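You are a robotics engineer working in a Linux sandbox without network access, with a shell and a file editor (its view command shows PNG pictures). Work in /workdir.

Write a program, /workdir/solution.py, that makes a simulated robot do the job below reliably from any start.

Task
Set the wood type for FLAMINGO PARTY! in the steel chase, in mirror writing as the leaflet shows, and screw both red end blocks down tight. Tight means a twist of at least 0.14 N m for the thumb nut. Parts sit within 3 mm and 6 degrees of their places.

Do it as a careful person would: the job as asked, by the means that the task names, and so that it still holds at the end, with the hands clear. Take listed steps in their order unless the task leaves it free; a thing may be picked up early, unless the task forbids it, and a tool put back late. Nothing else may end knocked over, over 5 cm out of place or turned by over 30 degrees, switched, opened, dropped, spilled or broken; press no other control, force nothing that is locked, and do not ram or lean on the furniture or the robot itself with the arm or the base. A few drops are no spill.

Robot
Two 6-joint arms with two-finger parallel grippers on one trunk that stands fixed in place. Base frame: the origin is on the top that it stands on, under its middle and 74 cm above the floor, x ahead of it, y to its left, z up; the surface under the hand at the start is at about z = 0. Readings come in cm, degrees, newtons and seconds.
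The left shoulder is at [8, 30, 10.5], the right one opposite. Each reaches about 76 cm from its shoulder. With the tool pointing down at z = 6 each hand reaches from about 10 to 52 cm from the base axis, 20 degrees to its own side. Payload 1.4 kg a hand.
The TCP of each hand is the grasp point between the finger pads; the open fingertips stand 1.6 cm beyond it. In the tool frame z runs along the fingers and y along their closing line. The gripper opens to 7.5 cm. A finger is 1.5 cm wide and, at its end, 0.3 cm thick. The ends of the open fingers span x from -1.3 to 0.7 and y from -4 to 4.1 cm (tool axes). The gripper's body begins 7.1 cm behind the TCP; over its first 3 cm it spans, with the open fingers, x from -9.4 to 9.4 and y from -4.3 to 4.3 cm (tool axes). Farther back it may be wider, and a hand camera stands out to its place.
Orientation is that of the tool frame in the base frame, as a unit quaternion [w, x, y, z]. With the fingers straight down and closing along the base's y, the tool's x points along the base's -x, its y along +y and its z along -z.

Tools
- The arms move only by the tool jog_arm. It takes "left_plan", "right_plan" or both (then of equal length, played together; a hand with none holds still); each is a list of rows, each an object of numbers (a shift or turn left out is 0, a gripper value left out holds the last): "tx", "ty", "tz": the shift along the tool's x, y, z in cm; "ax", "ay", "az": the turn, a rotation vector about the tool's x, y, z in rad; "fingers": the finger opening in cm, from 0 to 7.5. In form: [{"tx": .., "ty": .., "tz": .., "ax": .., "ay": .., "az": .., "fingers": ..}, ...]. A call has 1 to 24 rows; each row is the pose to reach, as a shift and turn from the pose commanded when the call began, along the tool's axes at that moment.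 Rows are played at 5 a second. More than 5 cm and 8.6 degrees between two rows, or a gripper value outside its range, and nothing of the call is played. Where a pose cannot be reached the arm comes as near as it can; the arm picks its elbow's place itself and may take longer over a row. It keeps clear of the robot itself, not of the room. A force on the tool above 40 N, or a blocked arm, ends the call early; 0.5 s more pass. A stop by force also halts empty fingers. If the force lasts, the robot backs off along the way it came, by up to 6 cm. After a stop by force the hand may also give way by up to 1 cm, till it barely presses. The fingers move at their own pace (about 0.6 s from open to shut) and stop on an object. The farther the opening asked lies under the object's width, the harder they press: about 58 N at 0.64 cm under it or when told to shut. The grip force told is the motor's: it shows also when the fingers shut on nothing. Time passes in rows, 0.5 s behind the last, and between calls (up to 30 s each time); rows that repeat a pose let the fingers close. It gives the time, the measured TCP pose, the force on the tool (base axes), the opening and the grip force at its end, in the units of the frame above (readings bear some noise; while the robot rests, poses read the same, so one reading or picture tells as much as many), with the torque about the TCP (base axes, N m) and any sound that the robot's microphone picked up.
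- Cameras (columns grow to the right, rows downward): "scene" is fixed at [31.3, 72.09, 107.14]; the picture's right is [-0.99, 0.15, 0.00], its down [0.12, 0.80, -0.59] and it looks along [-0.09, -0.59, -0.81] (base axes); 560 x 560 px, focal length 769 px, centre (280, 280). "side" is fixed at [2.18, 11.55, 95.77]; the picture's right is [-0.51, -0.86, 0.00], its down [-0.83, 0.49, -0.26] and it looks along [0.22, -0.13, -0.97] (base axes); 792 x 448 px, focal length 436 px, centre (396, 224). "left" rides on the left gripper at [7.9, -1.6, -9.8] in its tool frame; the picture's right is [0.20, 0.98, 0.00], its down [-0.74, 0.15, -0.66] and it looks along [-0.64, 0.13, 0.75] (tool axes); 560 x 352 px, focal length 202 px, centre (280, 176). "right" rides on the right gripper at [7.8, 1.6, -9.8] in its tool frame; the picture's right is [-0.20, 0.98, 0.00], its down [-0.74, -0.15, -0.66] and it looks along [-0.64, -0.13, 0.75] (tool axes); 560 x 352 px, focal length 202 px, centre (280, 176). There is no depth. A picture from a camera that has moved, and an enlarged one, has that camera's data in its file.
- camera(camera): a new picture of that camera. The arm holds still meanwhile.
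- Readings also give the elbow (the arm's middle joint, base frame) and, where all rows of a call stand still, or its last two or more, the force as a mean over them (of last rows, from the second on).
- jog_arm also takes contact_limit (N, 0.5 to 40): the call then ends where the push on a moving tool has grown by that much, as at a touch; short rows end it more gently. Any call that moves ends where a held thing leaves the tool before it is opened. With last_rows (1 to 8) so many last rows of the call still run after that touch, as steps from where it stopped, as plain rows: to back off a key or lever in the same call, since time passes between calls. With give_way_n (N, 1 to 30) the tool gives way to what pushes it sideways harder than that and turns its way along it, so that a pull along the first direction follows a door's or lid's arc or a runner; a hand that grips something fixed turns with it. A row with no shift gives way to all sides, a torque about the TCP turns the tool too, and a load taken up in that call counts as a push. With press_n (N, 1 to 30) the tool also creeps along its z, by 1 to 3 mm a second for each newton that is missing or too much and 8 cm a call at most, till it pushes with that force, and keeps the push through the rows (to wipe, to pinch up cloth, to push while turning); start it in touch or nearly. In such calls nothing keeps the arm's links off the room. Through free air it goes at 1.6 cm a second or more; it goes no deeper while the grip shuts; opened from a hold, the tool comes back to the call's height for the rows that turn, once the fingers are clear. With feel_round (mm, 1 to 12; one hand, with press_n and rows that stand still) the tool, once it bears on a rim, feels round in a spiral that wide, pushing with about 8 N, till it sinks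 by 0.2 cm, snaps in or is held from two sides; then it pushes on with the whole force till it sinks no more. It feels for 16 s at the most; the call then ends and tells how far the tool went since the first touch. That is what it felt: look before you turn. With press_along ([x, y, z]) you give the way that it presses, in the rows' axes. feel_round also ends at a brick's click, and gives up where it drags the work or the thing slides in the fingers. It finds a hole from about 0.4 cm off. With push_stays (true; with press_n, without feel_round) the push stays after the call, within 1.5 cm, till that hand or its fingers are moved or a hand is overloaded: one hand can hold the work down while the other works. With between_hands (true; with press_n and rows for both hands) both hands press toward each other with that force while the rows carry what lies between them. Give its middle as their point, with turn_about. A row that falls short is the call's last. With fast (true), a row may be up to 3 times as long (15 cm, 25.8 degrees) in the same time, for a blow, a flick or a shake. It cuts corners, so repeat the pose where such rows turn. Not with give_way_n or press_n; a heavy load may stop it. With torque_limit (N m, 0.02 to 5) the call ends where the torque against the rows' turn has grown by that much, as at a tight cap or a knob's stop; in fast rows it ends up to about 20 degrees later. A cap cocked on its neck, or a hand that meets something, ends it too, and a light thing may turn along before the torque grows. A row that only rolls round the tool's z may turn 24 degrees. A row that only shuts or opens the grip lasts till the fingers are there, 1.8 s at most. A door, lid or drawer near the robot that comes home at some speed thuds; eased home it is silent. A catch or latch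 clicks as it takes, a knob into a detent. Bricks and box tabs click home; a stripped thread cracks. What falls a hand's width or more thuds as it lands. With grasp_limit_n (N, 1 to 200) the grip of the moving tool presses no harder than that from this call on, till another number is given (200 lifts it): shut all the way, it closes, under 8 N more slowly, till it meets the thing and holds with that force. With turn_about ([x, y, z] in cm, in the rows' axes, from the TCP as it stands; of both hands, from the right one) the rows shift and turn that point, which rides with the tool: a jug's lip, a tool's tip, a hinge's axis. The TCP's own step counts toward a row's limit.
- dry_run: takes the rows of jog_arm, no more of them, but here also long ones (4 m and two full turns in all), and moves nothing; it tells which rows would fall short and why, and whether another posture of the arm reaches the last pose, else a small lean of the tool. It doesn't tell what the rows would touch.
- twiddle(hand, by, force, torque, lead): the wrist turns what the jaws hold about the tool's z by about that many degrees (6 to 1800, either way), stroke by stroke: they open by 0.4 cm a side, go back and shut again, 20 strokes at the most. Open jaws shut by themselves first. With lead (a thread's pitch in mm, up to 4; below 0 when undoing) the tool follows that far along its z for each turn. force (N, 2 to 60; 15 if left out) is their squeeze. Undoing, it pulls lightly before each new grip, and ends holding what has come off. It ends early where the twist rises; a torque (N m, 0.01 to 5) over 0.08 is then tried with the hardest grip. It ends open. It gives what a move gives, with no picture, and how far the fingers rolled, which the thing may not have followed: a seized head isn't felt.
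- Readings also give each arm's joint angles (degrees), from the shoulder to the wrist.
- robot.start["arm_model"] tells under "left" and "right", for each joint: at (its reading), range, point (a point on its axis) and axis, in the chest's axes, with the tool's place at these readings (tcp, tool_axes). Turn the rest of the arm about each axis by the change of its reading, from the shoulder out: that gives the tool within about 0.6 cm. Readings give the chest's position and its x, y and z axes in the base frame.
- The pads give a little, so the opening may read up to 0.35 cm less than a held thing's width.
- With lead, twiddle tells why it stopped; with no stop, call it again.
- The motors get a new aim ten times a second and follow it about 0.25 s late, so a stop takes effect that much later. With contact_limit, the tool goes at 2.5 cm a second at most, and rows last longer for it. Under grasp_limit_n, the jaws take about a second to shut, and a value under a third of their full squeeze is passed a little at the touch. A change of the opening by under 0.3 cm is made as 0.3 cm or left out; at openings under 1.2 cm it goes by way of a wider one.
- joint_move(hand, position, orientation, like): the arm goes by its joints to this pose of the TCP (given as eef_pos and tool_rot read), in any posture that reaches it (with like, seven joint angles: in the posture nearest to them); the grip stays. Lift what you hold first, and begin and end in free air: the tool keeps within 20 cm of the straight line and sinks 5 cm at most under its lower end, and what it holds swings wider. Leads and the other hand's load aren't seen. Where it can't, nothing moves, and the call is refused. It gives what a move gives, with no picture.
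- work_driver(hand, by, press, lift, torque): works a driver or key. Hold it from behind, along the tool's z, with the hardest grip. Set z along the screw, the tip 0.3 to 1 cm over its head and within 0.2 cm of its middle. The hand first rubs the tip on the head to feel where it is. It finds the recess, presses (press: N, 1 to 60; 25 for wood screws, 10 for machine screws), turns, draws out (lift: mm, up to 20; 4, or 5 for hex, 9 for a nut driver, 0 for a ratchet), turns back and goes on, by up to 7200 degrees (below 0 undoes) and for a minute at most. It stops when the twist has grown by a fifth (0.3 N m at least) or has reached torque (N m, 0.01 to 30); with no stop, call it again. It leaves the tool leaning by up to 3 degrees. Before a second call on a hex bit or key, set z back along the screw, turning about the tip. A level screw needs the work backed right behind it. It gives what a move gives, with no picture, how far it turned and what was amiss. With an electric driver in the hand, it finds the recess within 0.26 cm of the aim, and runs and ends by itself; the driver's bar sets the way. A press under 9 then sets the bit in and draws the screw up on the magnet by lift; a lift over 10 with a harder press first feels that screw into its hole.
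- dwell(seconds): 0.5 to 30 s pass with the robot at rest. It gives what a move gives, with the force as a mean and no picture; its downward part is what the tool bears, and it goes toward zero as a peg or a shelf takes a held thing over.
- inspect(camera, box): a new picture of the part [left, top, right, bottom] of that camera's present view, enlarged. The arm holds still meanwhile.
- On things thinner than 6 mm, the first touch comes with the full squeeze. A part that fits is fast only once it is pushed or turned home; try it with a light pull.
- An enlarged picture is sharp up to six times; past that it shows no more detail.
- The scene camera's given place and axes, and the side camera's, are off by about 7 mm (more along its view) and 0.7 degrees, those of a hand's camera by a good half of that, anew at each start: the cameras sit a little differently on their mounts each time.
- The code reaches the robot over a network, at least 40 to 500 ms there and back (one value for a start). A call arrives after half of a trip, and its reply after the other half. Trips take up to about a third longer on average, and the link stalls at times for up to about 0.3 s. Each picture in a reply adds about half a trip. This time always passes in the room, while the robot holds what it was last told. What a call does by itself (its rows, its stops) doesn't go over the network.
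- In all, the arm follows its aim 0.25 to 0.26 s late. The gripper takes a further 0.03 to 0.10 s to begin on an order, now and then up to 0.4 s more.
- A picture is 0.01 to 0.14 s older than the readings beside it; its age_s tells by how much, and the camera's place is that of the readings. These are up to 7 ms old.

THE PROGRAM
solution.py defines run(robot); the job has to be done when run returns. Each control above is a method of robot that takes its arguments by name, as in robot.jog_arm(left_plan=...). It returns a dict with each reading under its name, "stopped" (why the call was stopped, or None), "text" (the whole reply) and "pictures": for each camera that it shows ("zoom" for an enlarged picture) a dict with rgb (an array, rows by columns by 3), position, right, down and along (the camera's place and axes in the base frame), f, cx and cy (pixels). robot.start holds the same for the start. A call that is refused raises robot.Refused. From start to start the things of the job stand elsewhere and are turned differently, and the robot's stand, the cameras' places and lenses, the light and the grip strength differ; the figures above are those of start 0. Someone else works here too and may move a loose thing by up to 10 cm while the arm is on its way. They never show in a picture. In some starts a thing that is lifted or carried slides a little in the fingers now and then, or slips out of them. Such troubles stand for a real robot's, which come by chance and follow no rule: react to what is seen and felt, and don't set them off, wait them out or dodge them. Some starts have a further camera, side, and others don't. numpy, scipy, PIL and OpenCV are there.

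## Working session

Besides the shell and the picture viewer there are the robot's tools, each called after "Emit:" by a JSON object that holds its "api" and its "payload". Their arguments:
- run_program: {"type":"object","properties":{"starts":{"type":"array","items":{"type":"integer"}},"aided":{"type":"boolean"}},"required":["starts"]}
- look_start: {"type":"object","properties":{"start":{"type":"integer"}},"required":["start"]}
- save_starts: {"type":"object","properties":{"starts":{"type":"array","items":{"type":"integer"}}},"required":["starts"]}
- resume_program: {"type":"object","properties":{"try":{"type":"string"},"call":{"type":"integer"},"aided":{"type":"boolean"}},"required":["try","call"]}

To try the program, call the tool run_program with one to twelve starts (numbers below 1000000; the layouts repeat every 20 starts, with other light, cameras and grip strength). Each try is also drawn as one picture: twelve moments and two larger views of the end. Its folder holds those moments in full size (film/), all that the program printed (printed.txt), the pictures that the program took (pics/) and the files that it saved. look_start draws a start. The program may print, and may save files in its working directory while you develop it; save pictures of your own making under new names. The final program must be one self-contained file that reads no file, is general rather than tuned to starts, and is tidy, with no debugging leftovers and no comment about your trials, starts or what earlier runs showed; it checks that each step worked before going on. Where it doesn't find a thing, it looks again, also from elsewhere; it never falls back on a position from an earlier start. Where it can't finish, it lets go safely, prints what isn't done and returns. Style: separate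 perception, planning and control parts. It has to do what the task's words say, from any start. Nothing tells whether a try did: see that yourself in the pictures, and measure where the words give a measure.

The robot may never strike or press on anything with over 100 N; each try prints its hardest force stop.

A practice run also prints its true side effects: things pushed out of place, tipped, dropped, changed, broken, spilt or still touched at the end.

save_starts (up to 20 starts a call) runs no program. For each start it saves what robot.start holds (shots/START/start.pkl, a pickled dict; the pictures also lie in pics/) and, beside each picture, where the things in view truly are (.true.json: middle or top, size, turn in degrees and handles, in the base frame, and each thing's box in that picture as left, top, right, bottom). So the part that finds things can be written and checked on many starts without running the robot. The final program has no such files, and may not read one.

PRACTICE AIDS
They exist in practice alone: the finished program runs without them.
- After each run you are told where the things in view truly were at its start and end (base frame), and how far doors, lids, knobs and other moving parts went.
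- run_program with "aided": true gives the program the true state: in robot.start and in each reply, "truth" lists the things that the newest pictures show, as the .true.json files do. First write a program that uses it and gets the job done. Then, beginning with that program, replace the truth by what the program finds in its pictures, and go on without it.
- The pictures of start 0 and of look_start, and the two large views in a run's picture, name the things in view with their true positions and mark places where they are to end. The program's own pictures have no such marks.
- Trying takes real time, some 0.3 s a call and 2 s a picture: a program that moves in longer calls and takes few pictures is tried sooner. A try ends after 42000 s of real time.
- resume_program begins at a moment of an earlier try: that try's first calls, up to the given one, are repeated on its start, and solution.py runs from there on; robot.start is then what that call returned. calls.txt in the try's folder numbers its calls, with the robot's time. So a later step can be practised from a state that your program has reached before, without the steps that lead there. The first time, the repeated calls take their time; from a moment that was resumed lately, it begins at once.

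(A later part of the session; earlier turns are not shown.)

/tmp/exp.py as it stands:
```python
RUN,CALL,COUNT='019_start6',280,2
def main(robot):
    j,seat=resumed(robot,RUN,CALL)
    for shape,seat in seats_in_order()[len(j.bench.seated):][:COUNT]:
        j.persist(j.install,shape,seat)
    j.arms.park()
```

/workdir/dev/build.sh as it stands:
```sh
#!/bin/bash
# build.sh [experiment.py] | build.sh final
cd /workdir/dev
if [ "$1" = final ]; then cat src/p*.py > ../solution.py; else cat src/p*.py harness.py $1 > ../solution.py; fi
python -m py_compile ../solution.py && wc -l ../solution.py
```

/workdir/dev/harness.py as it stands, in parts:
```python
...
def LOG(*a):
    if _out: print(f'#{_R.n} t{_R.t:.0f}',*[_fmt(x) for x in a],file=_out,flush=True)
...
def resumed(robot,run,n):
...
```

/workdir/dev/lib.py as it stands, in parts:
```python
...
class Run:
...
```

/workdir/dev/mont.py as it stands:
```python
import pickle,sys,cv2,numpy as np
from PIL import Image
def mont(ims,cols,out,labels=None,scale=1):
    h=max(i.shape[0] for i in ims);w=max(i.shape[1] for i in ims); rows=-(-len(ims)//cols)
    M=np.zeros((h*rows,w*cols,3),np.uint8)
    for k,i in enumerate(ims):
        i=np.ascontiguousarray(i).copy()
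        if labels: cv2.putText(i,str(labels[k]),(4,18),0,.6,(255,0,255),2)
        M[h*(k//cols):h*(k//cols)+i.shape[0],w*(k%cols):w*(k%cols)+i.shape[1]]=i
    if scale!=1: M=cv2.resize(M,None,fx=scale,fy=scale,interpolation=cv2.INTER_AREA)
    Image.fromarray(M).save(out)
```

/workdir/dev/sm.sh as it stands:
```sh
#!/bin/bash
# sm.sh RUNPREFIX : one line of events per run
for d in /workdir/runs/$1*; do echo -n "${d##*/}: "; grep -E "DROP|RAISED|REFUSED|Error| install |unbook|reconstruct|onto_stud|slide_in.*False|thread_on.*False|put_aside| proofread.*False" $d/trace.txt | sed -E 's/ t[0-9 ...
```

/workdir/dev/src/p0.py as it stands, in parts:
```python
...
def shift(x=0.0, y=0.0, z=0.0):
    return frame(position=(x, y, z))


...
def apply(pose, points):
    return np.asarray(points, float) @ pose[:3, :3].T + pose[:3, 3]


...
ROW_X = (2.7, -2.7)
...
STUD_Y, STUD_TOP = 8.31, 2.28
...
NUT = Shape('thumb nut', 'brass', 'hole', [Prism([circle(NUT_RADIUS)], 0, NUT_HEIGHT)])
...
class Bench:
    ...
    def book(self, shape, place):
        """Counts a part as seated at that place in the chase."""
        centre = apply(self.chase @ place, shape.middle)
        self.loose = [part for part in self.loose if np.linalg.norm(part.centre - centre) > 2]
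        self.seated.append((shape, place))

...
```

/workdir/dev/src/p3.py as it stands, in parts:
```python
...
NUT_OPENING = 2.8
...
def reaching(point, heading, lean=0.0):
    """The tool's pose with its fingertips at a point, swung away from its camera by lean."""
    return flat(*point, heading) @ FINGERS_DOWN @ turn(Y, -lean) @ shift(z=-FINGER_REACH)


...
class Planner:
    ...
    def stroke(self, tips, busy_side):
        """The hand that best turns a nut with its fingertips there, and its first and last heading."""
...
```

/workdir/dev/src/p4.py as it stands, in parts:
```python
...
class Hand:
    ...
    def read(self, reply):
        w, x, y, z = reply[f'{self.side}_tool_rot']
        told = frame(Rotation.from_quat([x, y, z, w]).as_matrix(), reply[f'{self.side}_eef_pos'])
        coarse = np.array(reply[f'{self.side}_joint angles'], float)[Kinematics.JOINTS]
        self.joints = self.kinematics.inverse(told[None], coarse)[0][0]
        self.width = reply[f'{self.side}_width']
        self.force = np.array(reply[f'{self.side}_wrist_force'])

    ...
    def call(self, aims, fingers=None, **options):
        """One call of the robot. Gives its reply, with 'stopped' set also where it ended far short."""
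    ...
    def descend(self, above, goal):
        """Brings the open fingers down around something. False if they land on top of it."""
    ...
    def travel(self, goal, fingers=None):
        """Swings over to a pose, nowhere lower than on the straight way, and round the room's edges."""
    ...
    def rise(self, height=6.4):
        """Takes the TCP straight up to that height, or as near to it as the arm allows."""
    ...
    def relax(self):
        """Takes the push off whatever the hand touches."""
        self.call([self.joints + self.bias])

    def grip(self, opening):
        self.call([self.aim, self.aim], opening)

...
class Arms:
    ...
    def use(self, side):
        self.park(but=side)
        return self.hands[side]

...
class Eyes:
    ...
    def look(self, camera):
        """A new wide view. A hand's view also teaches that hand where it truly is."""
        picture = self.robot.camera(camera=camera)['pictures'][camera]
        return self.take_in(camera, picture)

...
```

Emit:
{"api": "run_program", "payload": {"starts": [20,22,25,27,29,31,32,38]}}

```text
start 20: the program ran to its end; ended at 1156 s after 812 calls; force stops 0; side effects: none; picture: runs/030_start20/film.png
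truly, at the start (base frame, cm): type chase middle [26.2, 0.7, 1.7], turned -90.0 degrees; letter block middle [21.7, -21.6, 1.8], turned -90.0 degrees; letter block middle [28.7, -16.0, 1.8], turned -90.0 degrees; letter block middle [35.7, 22.6, 1.8], turned -90.0 degrees; letter block middle [28.7, -21.6, 1.8], turned -90.0 degrees; letter block middle [38.1, 16.8, 1.8], turned 78.0 degrees; letter block middle [28.7, -27.2, 1.8], turned -90.0 degrees; letter block middle [36.6, -21.5, 1.8], turned 28.0 degrees; letter block middle [28.7, 22.6, 1.8], turned -90.0 degrees; flamingo block middle [28.7, 28.2, 1.8], turned -90.0 degrees; letter block middle [21.7, 17.0, 1.8], turned -90.0 degrees; letter block middle [22.6, -33.2, 1.6], turned 127.0 degrees; letter block middle [28.7, 17.0, 1.8], turned -90.0 degrees; letter block middle [21.7, -16.0, 1.8], turned -90.0 degrees; letter block middle [21.7, 28.2, 1.8], turned -90.0 degrees; exclamation block middle [35.7, -16.0, 1.8], turned -90.0 degrees
truly, at the end (base frame, cm): type chase middle [26.1, 0.7, 1.7], turned -90.0 degrees; letter block middle [28.7, -8.0, 2.2], turned -90.0 degrees; letter block middle [28.7, -6.4, 2.2], turned -90.0 degrees; letter block middle [28.8, -4.6, 2.2], turned -90.0 degrees; letter block middle [28.8, -2.6, 2.2], turned -90.0 degrees; letter block middle [28.8, -0.9, 2.2], turned 90.0 degrees; letter block middle [28.8, 0.5, 2.2], turned -90.0 degrees; letter block middle [28.8, 2.4, 2.2], turned -90.0 degrees; letter block middle [28.8, 4.4, 2.2], turned -90.0 degrees; flamingo block middle [23.4, -7.7, 2.2], turned -90.0 degrees; letter block middle [23.4, -5.8, 2.2], turned -90.0 degrees; letter block middle [23.4, -4.0, 2.2], turned -90.0 degrees; letter block middle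 [23.4, -2.1, 2.2], turned -90.0 degrees; letter block middle [23.4, -0.2, 2.2], turned -90.0 degrees; letter block middle [23.4, 1.6, 2.2], turned -90.0 degrees; exclamation block middle [23.4, 3.2, 2.2], turned -90.0 degrees
calls 812 t 1155.6 cpu 46

start 22: the program ran to its end; ended at 1164 s after 793 calls; force stops 0; side effects: none; picture: runs/030_start22/film.png
truly, at the start (base frame, cm): type chase middle [26.2, 0.7, 1.7], turned -90.0 degrees; letter block middle [21.7, -21.6, 1.8], turned -90.0 degrees; letter block middle [28.7, -16.0, 1.8], turned -90.0 degrees; letter block middle [35.7, 22.6, 1.8], turned -90.0 degrees; letter block middle [28.7, -21.6, 1.8], turned -90.0 degrees; letter block middle [43.9, 9.0, 1.8], turned -99.0 degrees; letter block middle [28.7, -27.2, 1.8], turned -90.0 degrees; letter block middle [35.7, -21.6, 1.8], turned -90.0 degrees; letter block middle [28.7, 22.6, 1.8], turned -90.0 degrees; flamingo block middle [28.7, 28.2, 1.8], turned -90.0 degrees; letter block middle [21.7, 17.0, 1.8], turned -90.0 degrees; letter block middle [20.2, -28.1, 1.8], turned 158.0 degrees; letter block middle [28.7, 17.0, 1.8], turned -90.0 degrees; letter block middle [21.7, -16.0, 1.8], turned -90.0 degrees; letter block middle [21.7, 28.2, 1.8], turned -90.0 degrees; exclamation block middle [35.7, -16.0, 1.8], turned -90.0 degrees
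truly, at the end (base frame, cm): type chase middle [26.1, 0.7, 1.7], turned -90.0 degrees; letter block middle [28.8, -7.9, 2.2], turned -90.0 degrees; letter block middle [28.8, -6.4, 2.2], turned -90.0 degrees; letter block middle [28.8, -4.6, 2.2], turned -90.0 degrees; letter block middle [28.8, -2.6, 2.2], turned -90.0 degrees; letter block middle [28.8, -0.9, 2.2], turned -90.0 degrees; letter block middle [28.8, 0.6, 2.2], turned -90.0 degrees; letter block middle [28.8, 2.4, 2.2], turned -90.0 degrees; letter block middle [28.8, 4.4, 2.2], turned -90.0 degrees; flamingo block middle [23.4, -7.7, 2.2], turned -90.0 degrees; letter block middle [23.4, -5.8, 2.2], turned -90.0 degrees; letter block middle [23.4, -4.0, 2.2], turned -90.0 degrees; letter block middle [23.4, -2.0, 2.2], turned -90.0 degrees; letter block middle [23.4, -0.2, 2.2], turned -90.0 degrees; letter block middle [23.4, 1.6, 2.2], turned -90.0 degrees; exclamation block middle [23.4, 3.2, 2.2], turned -90.0 degrees
calls 793 t 1164.4 cpu 49

start 25: the program ran to its end; ended at 1619 s after 930 calls; force stops 0; side effects: none; picture: runs/030_start25/film.png
truly, at the start (base frame, cm): type chase middle [31.2, -4.3, 1.7], turned -90.0 degrees; letter block middle [26.7, -26.6, 1.8], turned -90.0 degrees; letter block middle [33.7, -21.0, 1.8], turned -90.0 degrees; letter block middle [40.7, 17.6, 1.8], turned -90.0 degrees; letter block middle [33.7, -26.6, 1.8], turned -90.0 degrees; letter block middle [40.7, 12.0, 1.8], turned -90.0 degrees; letter block middle [33.7, -32.2, 1.8], turned -90.0 degrees; letter block middle [40.7, -26.6, 1.8], turned -90.0 degrees; letter block middle [33.7, 17.6, 1.8], turned -90.0 degrees; flamingo block middle [33.7, 23.2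, 1.8], turned -90.0 degrees; letter block middle [26.7, 12.0, 1.8], turned -90.0 degrees; letter block middle [17.9, -32.9, 1.2], turned -7.0 degrees; letter block middle [33.7, 12.0, 1.8], turned -90.0 degrees; letter block middle [26.7, -21.0, 1.8], turned -90.0 degrees; letter block middle [26.7, 23.2, 1.8], turned -90.0 degrees; exclamation block middle [40.7, -21.0, 1.8], turned -90.0 degrees
truly, at the end (base frame, cm): type chase middle [31.1, -4.4, 1.7], turned -90.0 degrees; letter block middle [33.7, -13.0, 2.2], turned -90.0 degrees; letter block middle [33.8, -11.4, 2.2], turned -90.0 degrees; letter block middle [33.8, -9.6, 2.2], turned -90.0 degrees; letter block middle [33.8, -7.6, 2.2], turned -90.0 degrees; letter block middle [33.8, -6.0, 2.2], turned -90.0 degrees; letter block middle [33.8, -4.5, 2.2], turned -90.0 degrees; letter block middle [33.8, -2.6, 2.2], turned -90.0 degrees; letter block middle [33.9, -0.6, 2.2], turned -90.0 degrees; flamingo block middle [28.4, -12.7, 2.2], turned -90.0 degrees; letter block middle [28.4, -10.8, 2.2], turned -90.0 degrees; letter block middle [28.4, -9.0, 2.2], turned -90.0 degrees; letter block middle [28.4, -7.0, 2.2], turned -90.0 degrees; letter block middle [28.4, -5.2, 2.2], turned -90.0 degrees; letter block middle [28.5, -3.4, 2.2], turned -90.0 degrees; exclamation block middle [28.4, -1.8, 2.2], turned -90.0 degrees
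calls 930 t 1618.3 cpu 51

start 27: the program ran to its end; ended at 1602 s after 883 calls; force stops 0; side effects: none; picture: runs/030_start27/film.png
truly, at the start (base frame, cm): type chase middle [31.9, -9.1, 1.7], turned -90.0 degrees; letter block middle [26.2, -30.0, 1.8], turned 20.0 degrees; letter block middle [34.3, -25.8, 1.8], turned -90.0 degrees; letter block middle [41.4, 12.8, 1.8], turned -90.0 degrees; letter block middle [34.3, -31.4, 1.8], turned -90.0 degrees; letter block middle [41.4, 7.2, 1.8], turned -90.0 degrees; letter block middle [34.3, -37.0, 1.8], turned -90.0 degrees; letter block middle [41.3, -31.4, 1.8], turned -90.0 degrees; letter block middle [34.4, 12.8, 1.8], turned -90.0 degrees; flamingo block middle [34.4, 18.4, 1.8], turned -90.0 degrees; letter block middle [27.4, 7.3, 1.8], turned -90.0 degrees; letter block middle [18.1, -42.6, 1.2], turned 28.0 degrees; letter block middle [34.4, 7.2, 1.8], turned -90.0 degrees; letter block middle [27.3, -25.7, 1.8], turned -90.0 degrees; letter block middle [27.4, 18.5, 1.8], turned -90.0 degrees; exclamation block middle [41.3, -25.8, 1.8], turned -90.0 degrees
truly, at the end (base frame, cm): type chase middle [31.7, -9.1, 1.7], turned -90.0 degrees; letter block middle [34.4, -17.7, 2.2], turned -90.0 degrees; letter block middle [34.4, -16.1, 2.2], turned -90.0 degrees; letter block middle [34.4, -14.3, 2.2], turned -90.0 degrees; letter block middle [34.4, -12.3, 2.2], turned -90.0 degrees; letter block middle [34.4, -10.7, 2.2], turned -90.0 degrees; letter block middle [34.4, -9.2, 2.2], turned -90.0 degrees; letter block middle [34.4, -7.3, 2.2], turned -90.0 degrees; letter block middle [34.4, -5.3, 2.2], turned -90.0 degrees; flamingo block middle [29.0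, -17.5, 2.2], turned -90.0 degrees; letter block middle [29.0, -15.6, 2.2], turned -90.0 degrees; letter block middle [29.0, -13.7, 2.2], turned -90.0 degrees; letter block middle [29.0, -11.8, 2.2], turned -90.0 degrees; letter block middle [29.0, -10.0, 2.2], turned -90.0 degrees; letter block middle [29.0, -8.1, 2.2], turned -90.0 degrees; exclamation block middle [29.0, -6.5, 2.2], turned -90.0 degrees
calls 883 t 1601.9 cpu 47

start 29: the program ran to its end; ended at 1266 s after 916 calls; force stops 0; side effects: none; picture: runs/030_start29/film.png
truly, at the start (base frame, cm): type chase middle [31.2, -4.3, 1.7], turned -90.0 degrees; letter block middle [26.7, -26.6, 1.8], turned -90.0 degrees; letter block middle [33.7, -21.0, 1.8], turned -90.0 degrees; letter block middle [40.7, 17.6, 1.8], turned -90.0 degrees; letter block middle [33.7, -26.6, 1.8], turned -90.0 degrees; letter block middle [40.7, 12.0, 1.8], turned -90.0 degrees; letter block middle [33.7, -32.2, 1.8], turned -90.0 degrees; letter block middle [40.7, -26.6, 1.8], turned -90.0 degrees; letter block middle [33.7, 17.6, 1.8], turned -90.0 degrees; flamingo block middle [33.7, 23.2, 1.8], turned -90.0 degrees; letter block middle [26.7, 12.0, 1.8], turned -90.0 degrees; letter block middle [16.7, -33.9, 1.2], turned -78.0 degrees; letter block middle [33.7, 12.0, 1.8], turned -90.0 degrees; letter block middle [26.7, -21.0, 1.8], turned -90.0 degrees; letter block middle [26.7, 23.2, 1.8], turned -90.0 degrees; exclamation block middle [40.7, -21.0, 1.8], turned -90.0 degrees
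truly, at the end (base frame, cm): type chase middle [31.1, -4.4, 1.7], turned -90.0 degrees; letter block middle [33.7, -13.0, 2.2], turned -90.0 degrees; letter block middle [33.8, -11.4, 2.2], turned -90.0 degrees; letter block middle [33.8, -9.6, 2.2], turned -90.0 degrees; letter block middle [33.8, -7.6, 2.2], turned -90.0 degrees; letter block middle [33.8, -5.9, 2.2], turned -90.0 degrees; letter block middle [33.8, -4.5, 2.2], turned -90.0 degrees; letter block middle [33.8, -2.6, 2.2], turned -90.0 degrees; letter block middle [33.8, -0.6, 2.2], turned -90.0 degrees; flamingo block middle [28.4, -12.7, 2.2], turned -90.0 degrees; letter block middle [28.4, -10.8, 2.2], turned -90.0 degrees; letter block middle [28.4, -9.0, 2.2], turned -90.0 degrees; letter block middle [28.4, -7.0, 2.2], turned -90.0 degrees; letter block middle [28.4, -5.2, 2.2], turned -90.0 degrees; letter block middle [28.4, -3.4, 2.2], turned -90.0 degrees; exclamation block middle [28.4, -1.7, 2.2], turned -90.0 degrees
calls 916 t 1266.2 cpu 62

start 31: the program ran to its end; ended at 1238 s after 881 calls; force stops 0; side effects: none; picture: runs/030_start31/film.png
truly, at the start (base frame, cm): type chase middle [25.7, 6.1, 1.7], turned -93.0 degrees; letter block middle [20.2, -15.9, 1.8], turned -93.0 degrees; letter block middle [27.4, -10.6, 1.8], turned -93.0 degrees; letter block middle [36.3, 27.6, 1.8], turned -93.0 degrees; letter block middle [27.2, -16.2, 1.8], turned -93.0 degrees; letter block middle [43.1, 14.9, 1.8], turned 117.0 degrees; letter block middle [26.9, -21.8, 1.8], turned -93.0 degrees; letter block middle [34.2, -16.6, 1.8], turned -93.0 degrees; letter block middle [29.3, 27.9, 1.8], turned -93.0 degrees; flamingo block middle [29.5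, 33.5, 1.8], turned -93.0 degrees; letter block middle [22.0, 22.6, 1.8], turned -93.0 degrees; letter block middle [21.7, -28.0, 1.5], turned -8.0 degrees; letter block middle [29.0, 22.3, 1.8], turned -93.0 degrees; letter block middle [20.5, -10.3, 1.8], turned -93.0 degrees; letter block middle [22.5, 33.8, 1.8], turned -93.0 degrees; exclamation block middle [34.4, -11.0, 1.8], turned -93.0 degrees
truly, at the end (base frame, cm): type chase middle [25.7, 6.1, 1.7], turned -93.0 degrees; letter block middle [27.9, -2.6, 2.2], turned -93.0 degrees; letter block middle [28.0, -1.0, 2.2], turned -93.0 degrees; letter block middle [28.1, 0.8, 2.2], turned -93.0 degrees; letter block middle [28.2, 2.8, 2.2], turned -93.0 degrees; letter block middle [28.3, 4.4, 2.2], turned 87.0 degrees; letter block middle [28.3, 5.9, 2.2], turned -93.0 degrees; letter block middle [28.5, 7.8, 2.2], turned -93.0 degrees; letter block middle [28.6, 9.7, 2.2], turned -93.0 degrees; flamingo block middle [22.6, -2.1, 2.2], turned -93.0 degrees; letter block middle [22.6, -0.2, 2.2], turned -93.0 degrees; letter block middle [22.8, 1.6, 2.2], turned -93.0 degrees; letter block middle [22.9, 3.6, 2.2], turned -93.0 degrees; letter block middle [23.0, 5.4, 2.2], turned -92.0 degrees; letter block middle [23.1, 7.3, 2.2], turned -92.0 degrees; exclamation block middle [23.1, 8.8, 2.2], turned -92.0 degrees
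calls 881 t 1238.2 cpu 49

start 32: the program ran to its end; ended at 1278 s after 810 calls; force stops 0; side effects: none; picture: runs/030_start32/film.png
truly, at the start (base frame, cm): type chase middle [30.8, -4.3, 1.7], turned -91.0 degrees; letter block middle [26.1, -26.6, 1.8], turned -91.0 degrees; letter block middle [33.1, -21.0, 1.8], turned -91.0 degrees; letter block middle [40.6, 17.5, 1.8], turned -91.0 degrees; letter block middle [33.1, -26.6, 1.8], turned -91.0 degrees; letter block middle [49.3, 4.7, 1.8], turned 153.0 degrees; letter block middle [33.0, -32.2, 1.8], turned -91.0 degrees; letter block middle [40.1, -26.7, 1.8], turned -91.0 degrees; letter block middle [33.6, 17.6, 1.8], turned -91.0 degrees; flamingo block middle [33.7, 23.2, 1.8], turned -91.0 degrees; letter block middle [26.5, 12.0, 1.8], turned -91.0 degrees; letter block middle [27.7, -35.3, 1.8], turned -128.0 degrees; letter block middle [33.5, 12.0, 1.8], turned -91.0 degrees; letter block middle [26.1, -21.0, 1.8], turned -91.0 degrees; letter block middle [26.7, 23.2, 1.8], turned -91.0 degrees; exclamation block middle [40.1, -21.1, 1.8], turned -91.0 degrees
truly, at the end (base frame, cm): type chase middle [30.8, -4.4, 1.7], turned -91.0 degrees; letter block middle [33.3, -13.0, 2.2], turned -91.0 degrees; letter block middle [33.3, -11.4, 2.2], turned -91.0 degrees; letter block middle [28.0, -9.0, 2.2], turned -91.0 degrees; letter block middle [33.4, -7.6, 2.2], turned -91.0 degrees; letter block middle [33.5, -6.0, 2.2], turned 89.0 degrees; letter block middle [33.4, -4.5, 2.2], turned -91.0 degrees; letter block middle [33.5, -2.6, 2.2], turned -91.0 degrees; letter block middle [33.5, -0.6, 2.2], turned -91.0 degrees; flamingo block middle [28.0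, -12.7, 2.2], turned -91.0 degrees; letter block middle [28.0, -10.8, 2.2], turned -91.0 degrees; letter block middle [33.4, -9.6, 2.2], turned -91.0 degrees; letter block middle [28.1, -7.0, 2.2], turned -91.0 degrees; letter block middle [28.1, -5.2, 2.2], turned -91.0 degrees; letter block middle [28.1, -3.3, 2.2], turned -91.0 degrees; exclamation block middle [28.1, -1.8, 2.2], turned -91.0 degrees
calls 810 t 1277.4 cpu 46

start 38: the program ran to its end; ended at 1129 s after 832 calls; force stops 0; side effects: none; picture: runs/030_start38/film.png
truly, at the start (base frame, cm): type chase middle [31.2, -14.3, 1.7], turned -90.0 degrees; letter block middle [26.7, -36.6, 1.8], turned -90.0 degrees; letter block middle [33.7, -31.0, 1.8], turned -90.0 degrees; letter block middle [40.7, 7.6, 1.8], turned -90.0 degrees; letter block middle [31.2, -36.6, 1.8], turned -132.0 degrees; letter block middle [43.4, 1.4, 1.8], turned -58.0 degrees; letter block middle [33.7, -42.2, 1.8], turned -90.0 degrees; letter block middle [40.7, -36.6, 1.8], turned -90.0 degrees; letter block middle [33.7, 7.6, 1.8], turned -90.0 degrees; flamingo block middle [33.7, 13.2, 1.8], turned -90.0 degrees; letter block middle [26.7, 2.0, 1.8], turned -90.0 degrees; letter block middle [11.9, -43.3, 1.2], turned 177.0 degrees; letter block middle [33.7, 2.0, 1.8], turned -90.0 degrees; letter block middle [26.7, -31.0, 1.8], turned -90.0 degrees; letter block middle [26.7, 13.2, 1.8], turned -90.0 degrees; exclamation block middle [40.7, -31.0, 1.8], turned -90.0 degrees
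truly, at the end (base frame, cm): type chase middle [31.1, -14.3, 1.7], turned -90.0 degrees; letter block middle [33.8, -22.9, 2.2], turned -90.0 degrees; letter block middle [33.8, -21.4, 2.2], turned -90.0 degrees; letter block middle [33.8, -19.6, 2.2], turned -90.0 degrees; letter block middle [33.8, -17.6, 2.2], turned -90.0 degrees; letter block middle [33.8, -15.9, 2.2], turned -90.0 degrees; letter block middle [33.8, -14.4, 2.2], turned -90.0 degrees; letter block middle [33.8, -12.6, 2.2], turned -90.0 degrees; letter block middle [33.8, -10.6, 2.2], turned -91.0 degrees; flamingo block middle [28.4, -22.7, 2.2], turned -90.0 degrees; letter block middle [28.4, -20.8, 2.2], turned -90.0 degrees; letter block middle [28.3, -19.0, 2.2], turned -90.0 degrees; letter block middle [28.4, -17.0, 2.2], turned -90.0 degrees; letter block middle [28.4, -15.2, 2.2], turned -90.0 degrees; letter block middle [28.4, -13.4, 2.2], turned -90.0 degrees; exclamation block middle [28.4, -11.8, 2.2], turned -90.0 degrees
calls 832 t 1129.4 cpu 59
```

```bash
cd /workdir/dev; W=130 ./sm.sh 030; python fin.py 030; grep leant ../runs/030*/trace.txt ../runs/029*/trace.txt | cut -c1-200 | head; grep -h -i "sound" ../runs/030*/trace.txt | cut -c1-200 | head
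```

```text
030_start20: #49 F isnt where it was [F,L,A,M,I,N] #199 G regrasp aside [G,O,fl,P,A,R,T,Y,!,ba,en,en,th,th] 
030_start22: [F] #72 L isnt where it was [L,A,M] #147 ! was taken for I #153 I needs another grasp [I,N,G,O,fl,P,A,R,T,Y,!,ba,en,en,th,th] 
030_start25: [F,L,A,M,I,N,G,O,fl,P] #295 A regrasp aside [A,R,T,Y,!] #431 balloon needs another grasp #443 balloon regrasp aside [ba] #496 end block isnt where it was [en] #581 thread_on False #585 end block regrasp aside [en,th,th] 
030_start27: [F,L,A,M,I,N,G,O,fl,P,A,R,T,Y,!,ba,en] #515 thread_on False #521 end block regrasp aside #574 thread_on False [en,th,th] 
030_start29: [F,L,A,M,I,N,G,O,fl,P] #299 A regrasp aside [A,R,T,Y,!,ba] #491 end block regrasp aside [en,en,th] #755 R:thumb nut? q0.79 t30 #766 thumb nut regrasp aside [th] 
030_start31: [F,L,A,M,I,N,G,O,fl,P] #294 A regrasp aside [A,R,T,Y,!,ba] #494 thread_on False [en,en,th] #715 thumb nut regrasp aside [th] 
030_start32: [F,L,A,M] #138 ! was taken for I [I,N,G,O,fl,P,A,R,T,Y,!] #410 balloon regrasp aside [ba,en,en,th,th] 
030_start38: [F,L,A,M,I,N,G,O] #239 flamingo regrasp aside [fl,P,A,R,T,Y,!,ba] #470 R:end block? q-0.05 t57 [en,en,th] #694 thumb nut regrasp aside [th] 
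030_start20 strokes 31 ['644:-0.08*', '654:-0.07*', '793:-0.05*', '805:-0.05*'] 549:1.90 576:1.73 605:1.55 633:1.34 648:1.29 658:1.30 687:1.92 715:1.70 745:1.52 777:1.36 797:1.25 809:1.28
030_start22 strokes 30 ['634:-0.05*', '644:-0.01*', '779:-0.05*', '787:-0.04*'] 544:1.88 570:1.70 596:1.52 624:1.35 638:1.29 648:1.29 686:1.91 713:1.70 740:1.50 769:1.34 783:1.14 791:1.27
030_start25 strokes 30 ['778:-0.01*', '787:-0.01*', '916:-0.03*', '924:-0.11*'] 681:1.89 686:1.92 712:1.69 739:1.49 767:1.31 782:1.29 791:1.31 825:1.91 851:1.71 879:1.52 905:1.35 920:1.27 928:1.29
030_start27 strokes 29 ['729:-0.07*', '737:-0.04*', '867:0.02*', '876:-0.03*'] 617:1.91 648:1.71 682:1.51 688:1.52 717:1.32 733:1.30 741:1.29 779:1.90 809:1.67 835:1.48 863:1.32 871:1.24 880:1.23
030_start29 strokes 30 ['720:-0.05*', '732:-0.02*', '901:-0.11*', '910:-0.08*'] 618:1.90 624:1.91 651:1.70 682:1.53 709:1.34 724:1.30 736:1.30 801:1.88 807:1.89 838:1.69 864:1.48 891:1.34 905:1.28 914:1.30
030_start31 strokes 28 ['686:-0.04*', '696:-0.05*', '864:-0.13*', '875:-0.05*'] 594:1.88 622:1.68 653:1.51 682:1.28 690:1.26 700:1.30 760:1.89 792:1.70 825:1.47 859:1.23 868:1.23 879:1.31
030_start32 strokes 30 ['655:-0.13*', '665:-0.02*', '794:-0.14*', '804:0.02*'] 551:1.93 556:1.93 583:1.68 613:1.51 643:1.33 659:1.23 669:1.29 699:1.88 704:1.90 730:1.68 757:1.38 784:1.29 798:1.27 808:1.29
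030_start38 strokes 28 ['663:-0.14*', '676:0.09*', '816:-0.10*', '825:0.02*'] 576:1.80 605:1.69 631:1.48 659:1.32 667:1.25 680:1.27 728:1.87 756:1.71 783:1.49 810:1.25 820:1.28 829:1.20
```

View /tmp/v.png

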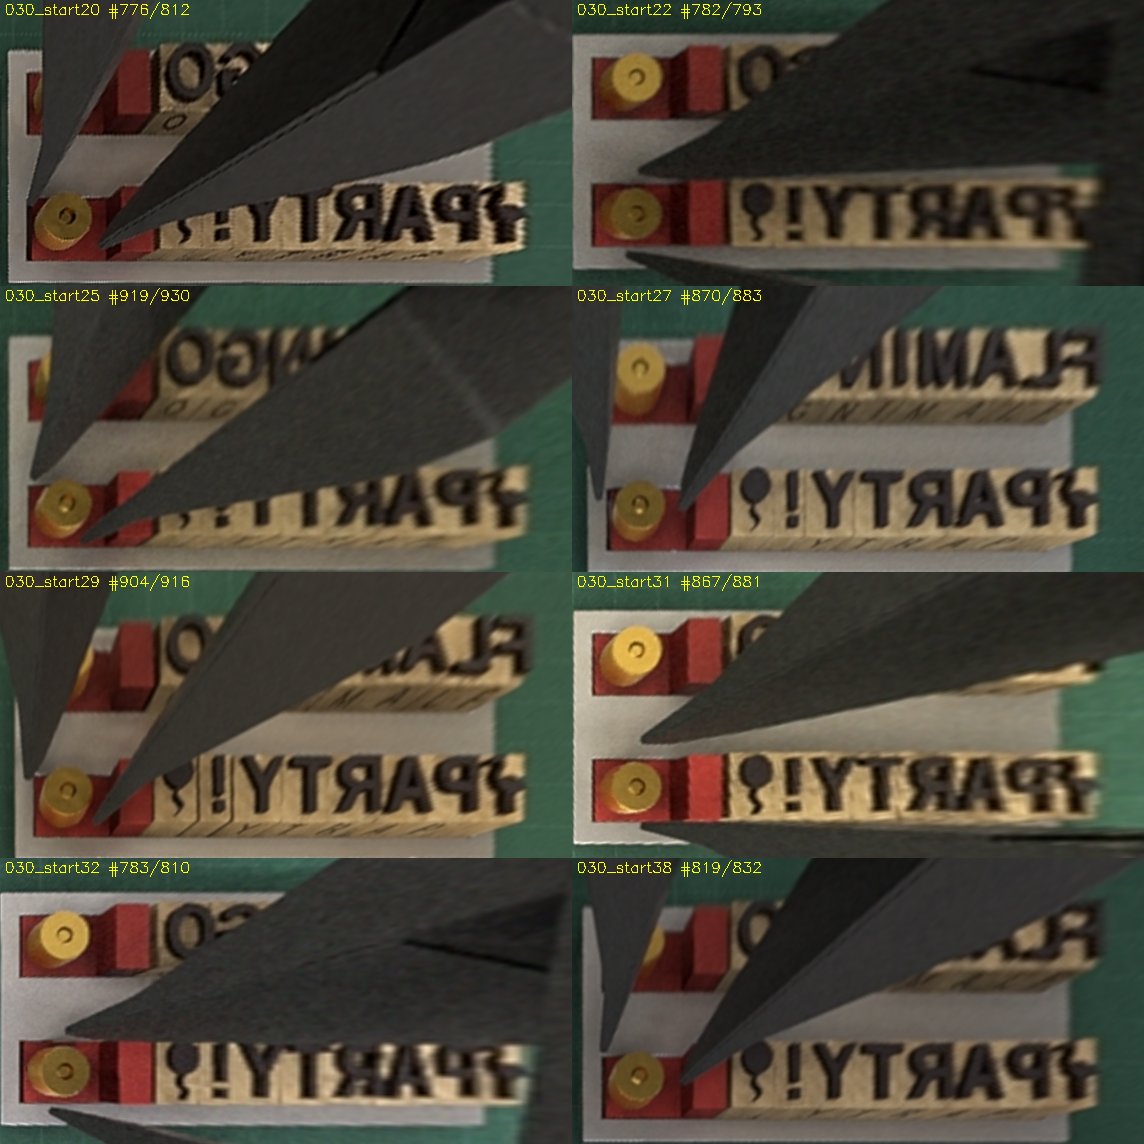

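```bash
cd /workdir/dev; cat res.sh e6.py; grep CKPT ../runs/030_start32/trace.txt | tail -2; tail -22 ../runs/030_start32/trace.txt | cut -c1-330; tail -3 ../runs/030_start32/calls.txt; python - <<'E'
from lib import *
r=Run('030_start32'); print(r.calls[804][2]['text'])
E
```

```text
#!/bin/bash
# res.sh RUN CALL COUNT [exp]
(echo "RUN,CALL,COUNT='$1',$2,$3"; cat ${4:-e6.py}) > /tmp/exp.py; ./build.sh /tmp/exp.py
def main(robot):
    j,seat=resumed(robot,RUN,CALL)
    for _ in range(COUNT):
        if j.planner.open_seats(): j.persist(j.install_next)
    j.arms.park()
#669 t989 CKPT fetch thumb nut
#683 t1011 CKPT bring_to_seat [-2.70 8.31 1.32 y0.0 t0.0]
#795 t1257    grip left 2.80 w 2.81 [-7.77 8.49 3.24 y-7.7 t0.4]
#796 t1258    glide left [-7.77 8.49 4.74 y-7.7 t0.4] err [-0.12  0.08 -0.16] [0.1 0.1 0.8] F [-1.2  0.9 -0.9] w 2.81
#797 t1258   look left V1 [-7.90 8.46 4.60 y-7.1 t0.4]
#797 t1258 fit_chase -> [-5.06 0.15 -0.00 y-0.2 t0.0]
#798 t1258 fit_seated -> <thumb nut q0.97 [-7.72 8.48 1.27 y60.2 t2.1]>
#798 t1258 look_at_seat  thumb nut -0.03 -> <thumb nut q0.97 [-7.72 8.48 1.27 y60.2 t2.1]>
#799 t1263    glide left [-7.74 8.47 4.52 y52.7 t0.0] err [-0.05 -0.04  0.02] [-0.1 -0.1  1.3] F [ 0.5 -0.4  0.8] w 2.81
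#800 t1264    glide left [-7.74 8.47 4.52 y52.7 t0.0] err [-0.09  0.08 -0.03] [0.  0.1 0.8] F [ 1.  -0.5  0.4] w 2.81
#801 t1265    glide left [-7.74 8.47 3.32 y52.7 t0.0] err [-0.16  0.18  0.04] [0.3 0.3 0.8] F [ 0.  -0.5  0.5] w 2.81
#802 t1266    glide left [-7.74 8.47 3.32 y52.7 t0.0] err [ 0.02  0.02 -0.16] [-0.  -0.1  0.3] F [-0.3 -0.8  0.3] w 2.81
#803 t1268    grip left 0 w 1.86 [-7.72 8.49 3.15 y53.2 t0.1]
#804 t1269   ! jog_arm stopped in row 2 (left hand): the torque grew by the amount asked; the commanded pose is now the measured one {} (0.03 -0.07 0.02) (0.02 0.02 0.00)
#804 t1269    twist left 40 True 1.84 [-7.81 8.39 3.20 y51.8 t0.3]
#805 t1270    grip left 2.80 w 2.83 [-7.79 8.39 3.18 y51.8 t0.3]
#806 t1271    glide left [-7.79 8.39 4.68 y51.8 t0.3] err [ 0.05  0.04 -0.11] [-0.  -0.1 -0.3] F [ 0.3 -0.5  0.1] w 2.83
#807 t1271   look left V1 [-7.76 8.42 4.65 y51.5 t0.2]
#807 t1271 fit_chase -> [-5.07 0.16 -0.00 y-0.2 t0.0]
#808 t1271 fit_seated -> <thumb nut q0.94 [-7.71 8.47 1.29 y59.8 t1.7]>
#808 t1271 look_at_seat  thumb nut -0.05 -> <thumb nut q0.94 [-7.71 8.47 1.29 y59.8 t1.7]>
#808 t1271 install thumb nut [-2.70 8.31 1.32 y60.0 t0.0]
#809 t1274    glide left [-7.76 8.42 6.65 y51.5 t0.2] err [ 0.02  0.14 -0.13] [-0.1 -0.  -0.2] F [ 0.5 -0.4 -1.1] w 2.83
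#810 t1277    glide left [-7.74 39.00 11.10 y12.4 t0.0] err [-0.15  0.21 -0.03] [ 0.7 -0.2 -0.5] F [0.7 0.2 0.2] w 2.83
808 1272.1 s inspect
809 1273.6 s jog_arm
810 1277.4 s jog_arm
t: 1268.8
left_eef_pos: [28.04, 4.44, 4.02]
left_tool_rot: [-0.035, -0.434, 0.9, 0.007]
left_wrist_force: [1.0, -1.6, 1.2]
left_torque: [0.03, -0.07, 0.02]
left_width: 1.84
left_finger_force: 56.1
left_joint angles: [40.1, 18.2, 0.0, 103.6, 60.6, 86.7, 91.5]
left_elbow: [13.8, 23.4, 35.6]
right_eef_pos: [26.36, -43.77, 11.71]
right_tool_rot: [0.005, 0.229, 0.973, -0.024]
right_wrist_force: [0.6, 0.7, -0.1]
right_torque: [0.02, 0.02, 0.0]
right_width: 2.83
right_finger_force: 0.2
right_joint angles: [-31.6, 2.4, 0.0, 103.7, 72.4, 92.4, -5.1]
right_elbow: [8.72, -31.61, 36.92]
left joints allow a turn about the tool's z of: [220.0, -20.0]
chest position: [0.01, 0.01, 10.5]
chest axes: [[1.0, 0.0, 0.0], [0.0, 1.0, 0.0], [0.0, 0.0, 1.0]]
stopped in row 2 (left hand): the torque grew by the amount asked; the commanded pose is now the measured one
```

```bash
cd /workdir/dev; cat > e9.py <<'E'
def main(robot):
    now=dict(robot.start)
    j,seat=resumed(robot,RUN,CALL); j.load=None; b=j.bench; b.book(NUT,seat)
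    for h in j.arms.hands.values(): h.read(now); h.aim=h.joints; h.aim_known=False; h.parked=True; h.is_shut=False
    def curve(h,sign,n,label):
        out=[]; q0=h.joints[5]; a0=h.aim.copy()
        for k in range(1,n+1):
            a=a0.copy(); a[5]=q0+sign*0.35*k
            r=h.call([a,a,a]); out.append(f'{sign*(h.joints[5]-q0):.1f}:{r[h.side+"_torque"][2]:.2f}/{sign*(a[5]-h.joints[5]):.2f}')
        LOG(label,' '.join(out)); print(label,' '.join(out))
    for x,sign in zip(ROW_X,COUNT):
        tips=apply(b.chase,(x,STUD_Y,1.72)); side,first,last=j.planner.stroke(tips,'left'); h=j.arms.use(side)
        h.travel(shift(z=2)@reaching(tips,first-8),fingers=NUT_OPENING)
        curve(h,sign,4,'free')
        j.scout.look(side); tips=apply(b.chase,(x,STUD_Y,1.72)); tool=reaching(tips,first-8)
        h.descend(shift(z=1.2)@tool,tool); h.grip(0); h.relax()
        curve(h,sign,20,f'nut {x} {sign}')
        h.relax(); h.grip(NUT_OPENING); h.rise()
E
./res.sh 030_start32 683 "(1,-1)" e9.py
```

```text
2668 ../solution.py
```

Emit:
{"api": "resume_program", "payload": {"try": "030_start32", "call": 810}}

```text
start 32: the program ran to its end; ended at 1382 s after 73 calls; force stops 0; side effects: none; picture: runs/031_start32/film.png
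truly, at the start (base frame, cm): type chase middle [30.8, -4.3, 1.7], turned -91.0 degrees; letter block middle [26.1, -26.6, 1.8], turned -91.0 degrees; letter block middle [33.1, -21.0, 1.8], turned -91.0 degrees; letter block middle [40.6, 17.5, 1.8], turned -91.0 degrees; letter block middle [33.1, -26.6, 1.8], turned -91.0 degrees; letter block middle [49.3, 4.7, 1.8], turned 153.0 degrees; letter block middle [33.0, -32.2, 1.8], turned -91.0 degrees; letter block middle [40.1, -26.7, 1.8], turned -91.0 degrees; letter block middle [33.6, 17.6, 1.8], turned -91.0 degrees; flamingo block middle [33.7, 23.2, 1.8], turned -91.0 degrees; letter block middle [26.5, 12.0, 1.8], turned -91.0 degrees; letter block middle [27.7, -35.3, 1.8], turned -128.0 degrees; letter block middle [33.5, 12.0, 1.8], turned -91.0 degrees; letter block middle [26.1, -21.0, 1.8], turned -91.0 degrees; letter block middle [26.7, 23.2, 1.8], turned -91.0 degrees; exclamation block middle [40.1, -21.1, 1.8], turned -91.0 degrees
truly, at the end (base frame, cm): type chase middle [30.8, -4.4, 1.7], turned -91.0 degrees; letter block middle [33.3, -13.0, 2.2], turned -91.0 degrees; letter block middle [33.4, -11.5, 2.2], turned -91.0 degrees; letter block middle [33.4, -7.6, 2.2], turned -91.0 degrees; letter block middle [33.5, -6.0, 2.2], turned 89.0 degrees; letter block middle [33.5, -4.5, 2.2], turned -91.0 degrees; letter block middle [33.5, -2.7, 2.2], turned -91.0 degrees; letter block middle [33.6, -0.7, 2.2], turned -91.0 degrees; flamingo block middle [28.0, -12.7, 2.2], turned -91.0 degrees; letter block middle [28.0, -10.8, 2.2], turned -91.0 degrees; letter block middle [33.4, -9.7, 2.2], turned -91.0 degrees; letter block middle [28.1, -7.0, 2.2], turned -91.0 degrees; letter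 block middle [28.1, -5.2, 2.2], turned -91.0 degrees; letter block middle [28.2, -3.3, 2.2], turned -91.0 degrees; exclamation block middle [28.2, -1.8, 2.2], turned -91.0 degrees; balloon block middle [28.2, -0.3, 2.2], turned -91.0 degrees
free 0.0:0.01/0.32 0.5:-0.01/0.24 0.9:0.02/0.17 0.9:0.01/0.52
nut 2.7 1 0.1:0.05/0.28 0.3:0.07/0.41 0.4:0.06/0.65 0.8:0.01/0.60 0.9:0.06/0.80 1.3:0.05/0.78 1.7:0.00/0.71 2.0:-0.04/0.85 2.4:-0.01/0.79 2.5:-0.08/0.96 2.7:-0.02/1.20 3.1:-0.08/1.09 3.2:-0.04/1.34 3.5:-0.08/1.36 3.8:-0.11/1.45 4.1:-0.08/1.47 4.1:-0.12/1.82 4.6:-0.10/1.68 4.8:-0.10/1.85 4.9:-0.14/2.08
free 0.0:-0.03/0.35 0.6:-0.01/0.06 0.8:-0.01/0.26 0.9:-0.03/0.49
nut -2.7 -1 0.1:-0.02/0.28 0.1:0.05/0.57 0.3:-0.02/0.79 0.4:0.03/0.95 0.9:0.01/0.88 1.2:0.02/0.93 1.5:-0.03/0.93 1.9:-0.03/0.94 2.3:0.00/0.83 2.5:0.02/0.99 3.0:0.00/0.81 3.3:-0.01/0.92 3.4:-0.02/1.16 3.9:-0.04/0.95 4.0:0.00/1.24 4.6:-0.05/0.96 4.9:-0.10/1.03 4.9:-0.08/1.38 5.4:-0.06/1.20 5.7:-0.08/1.33
calls 73 t 1382.0 cpu 1
```

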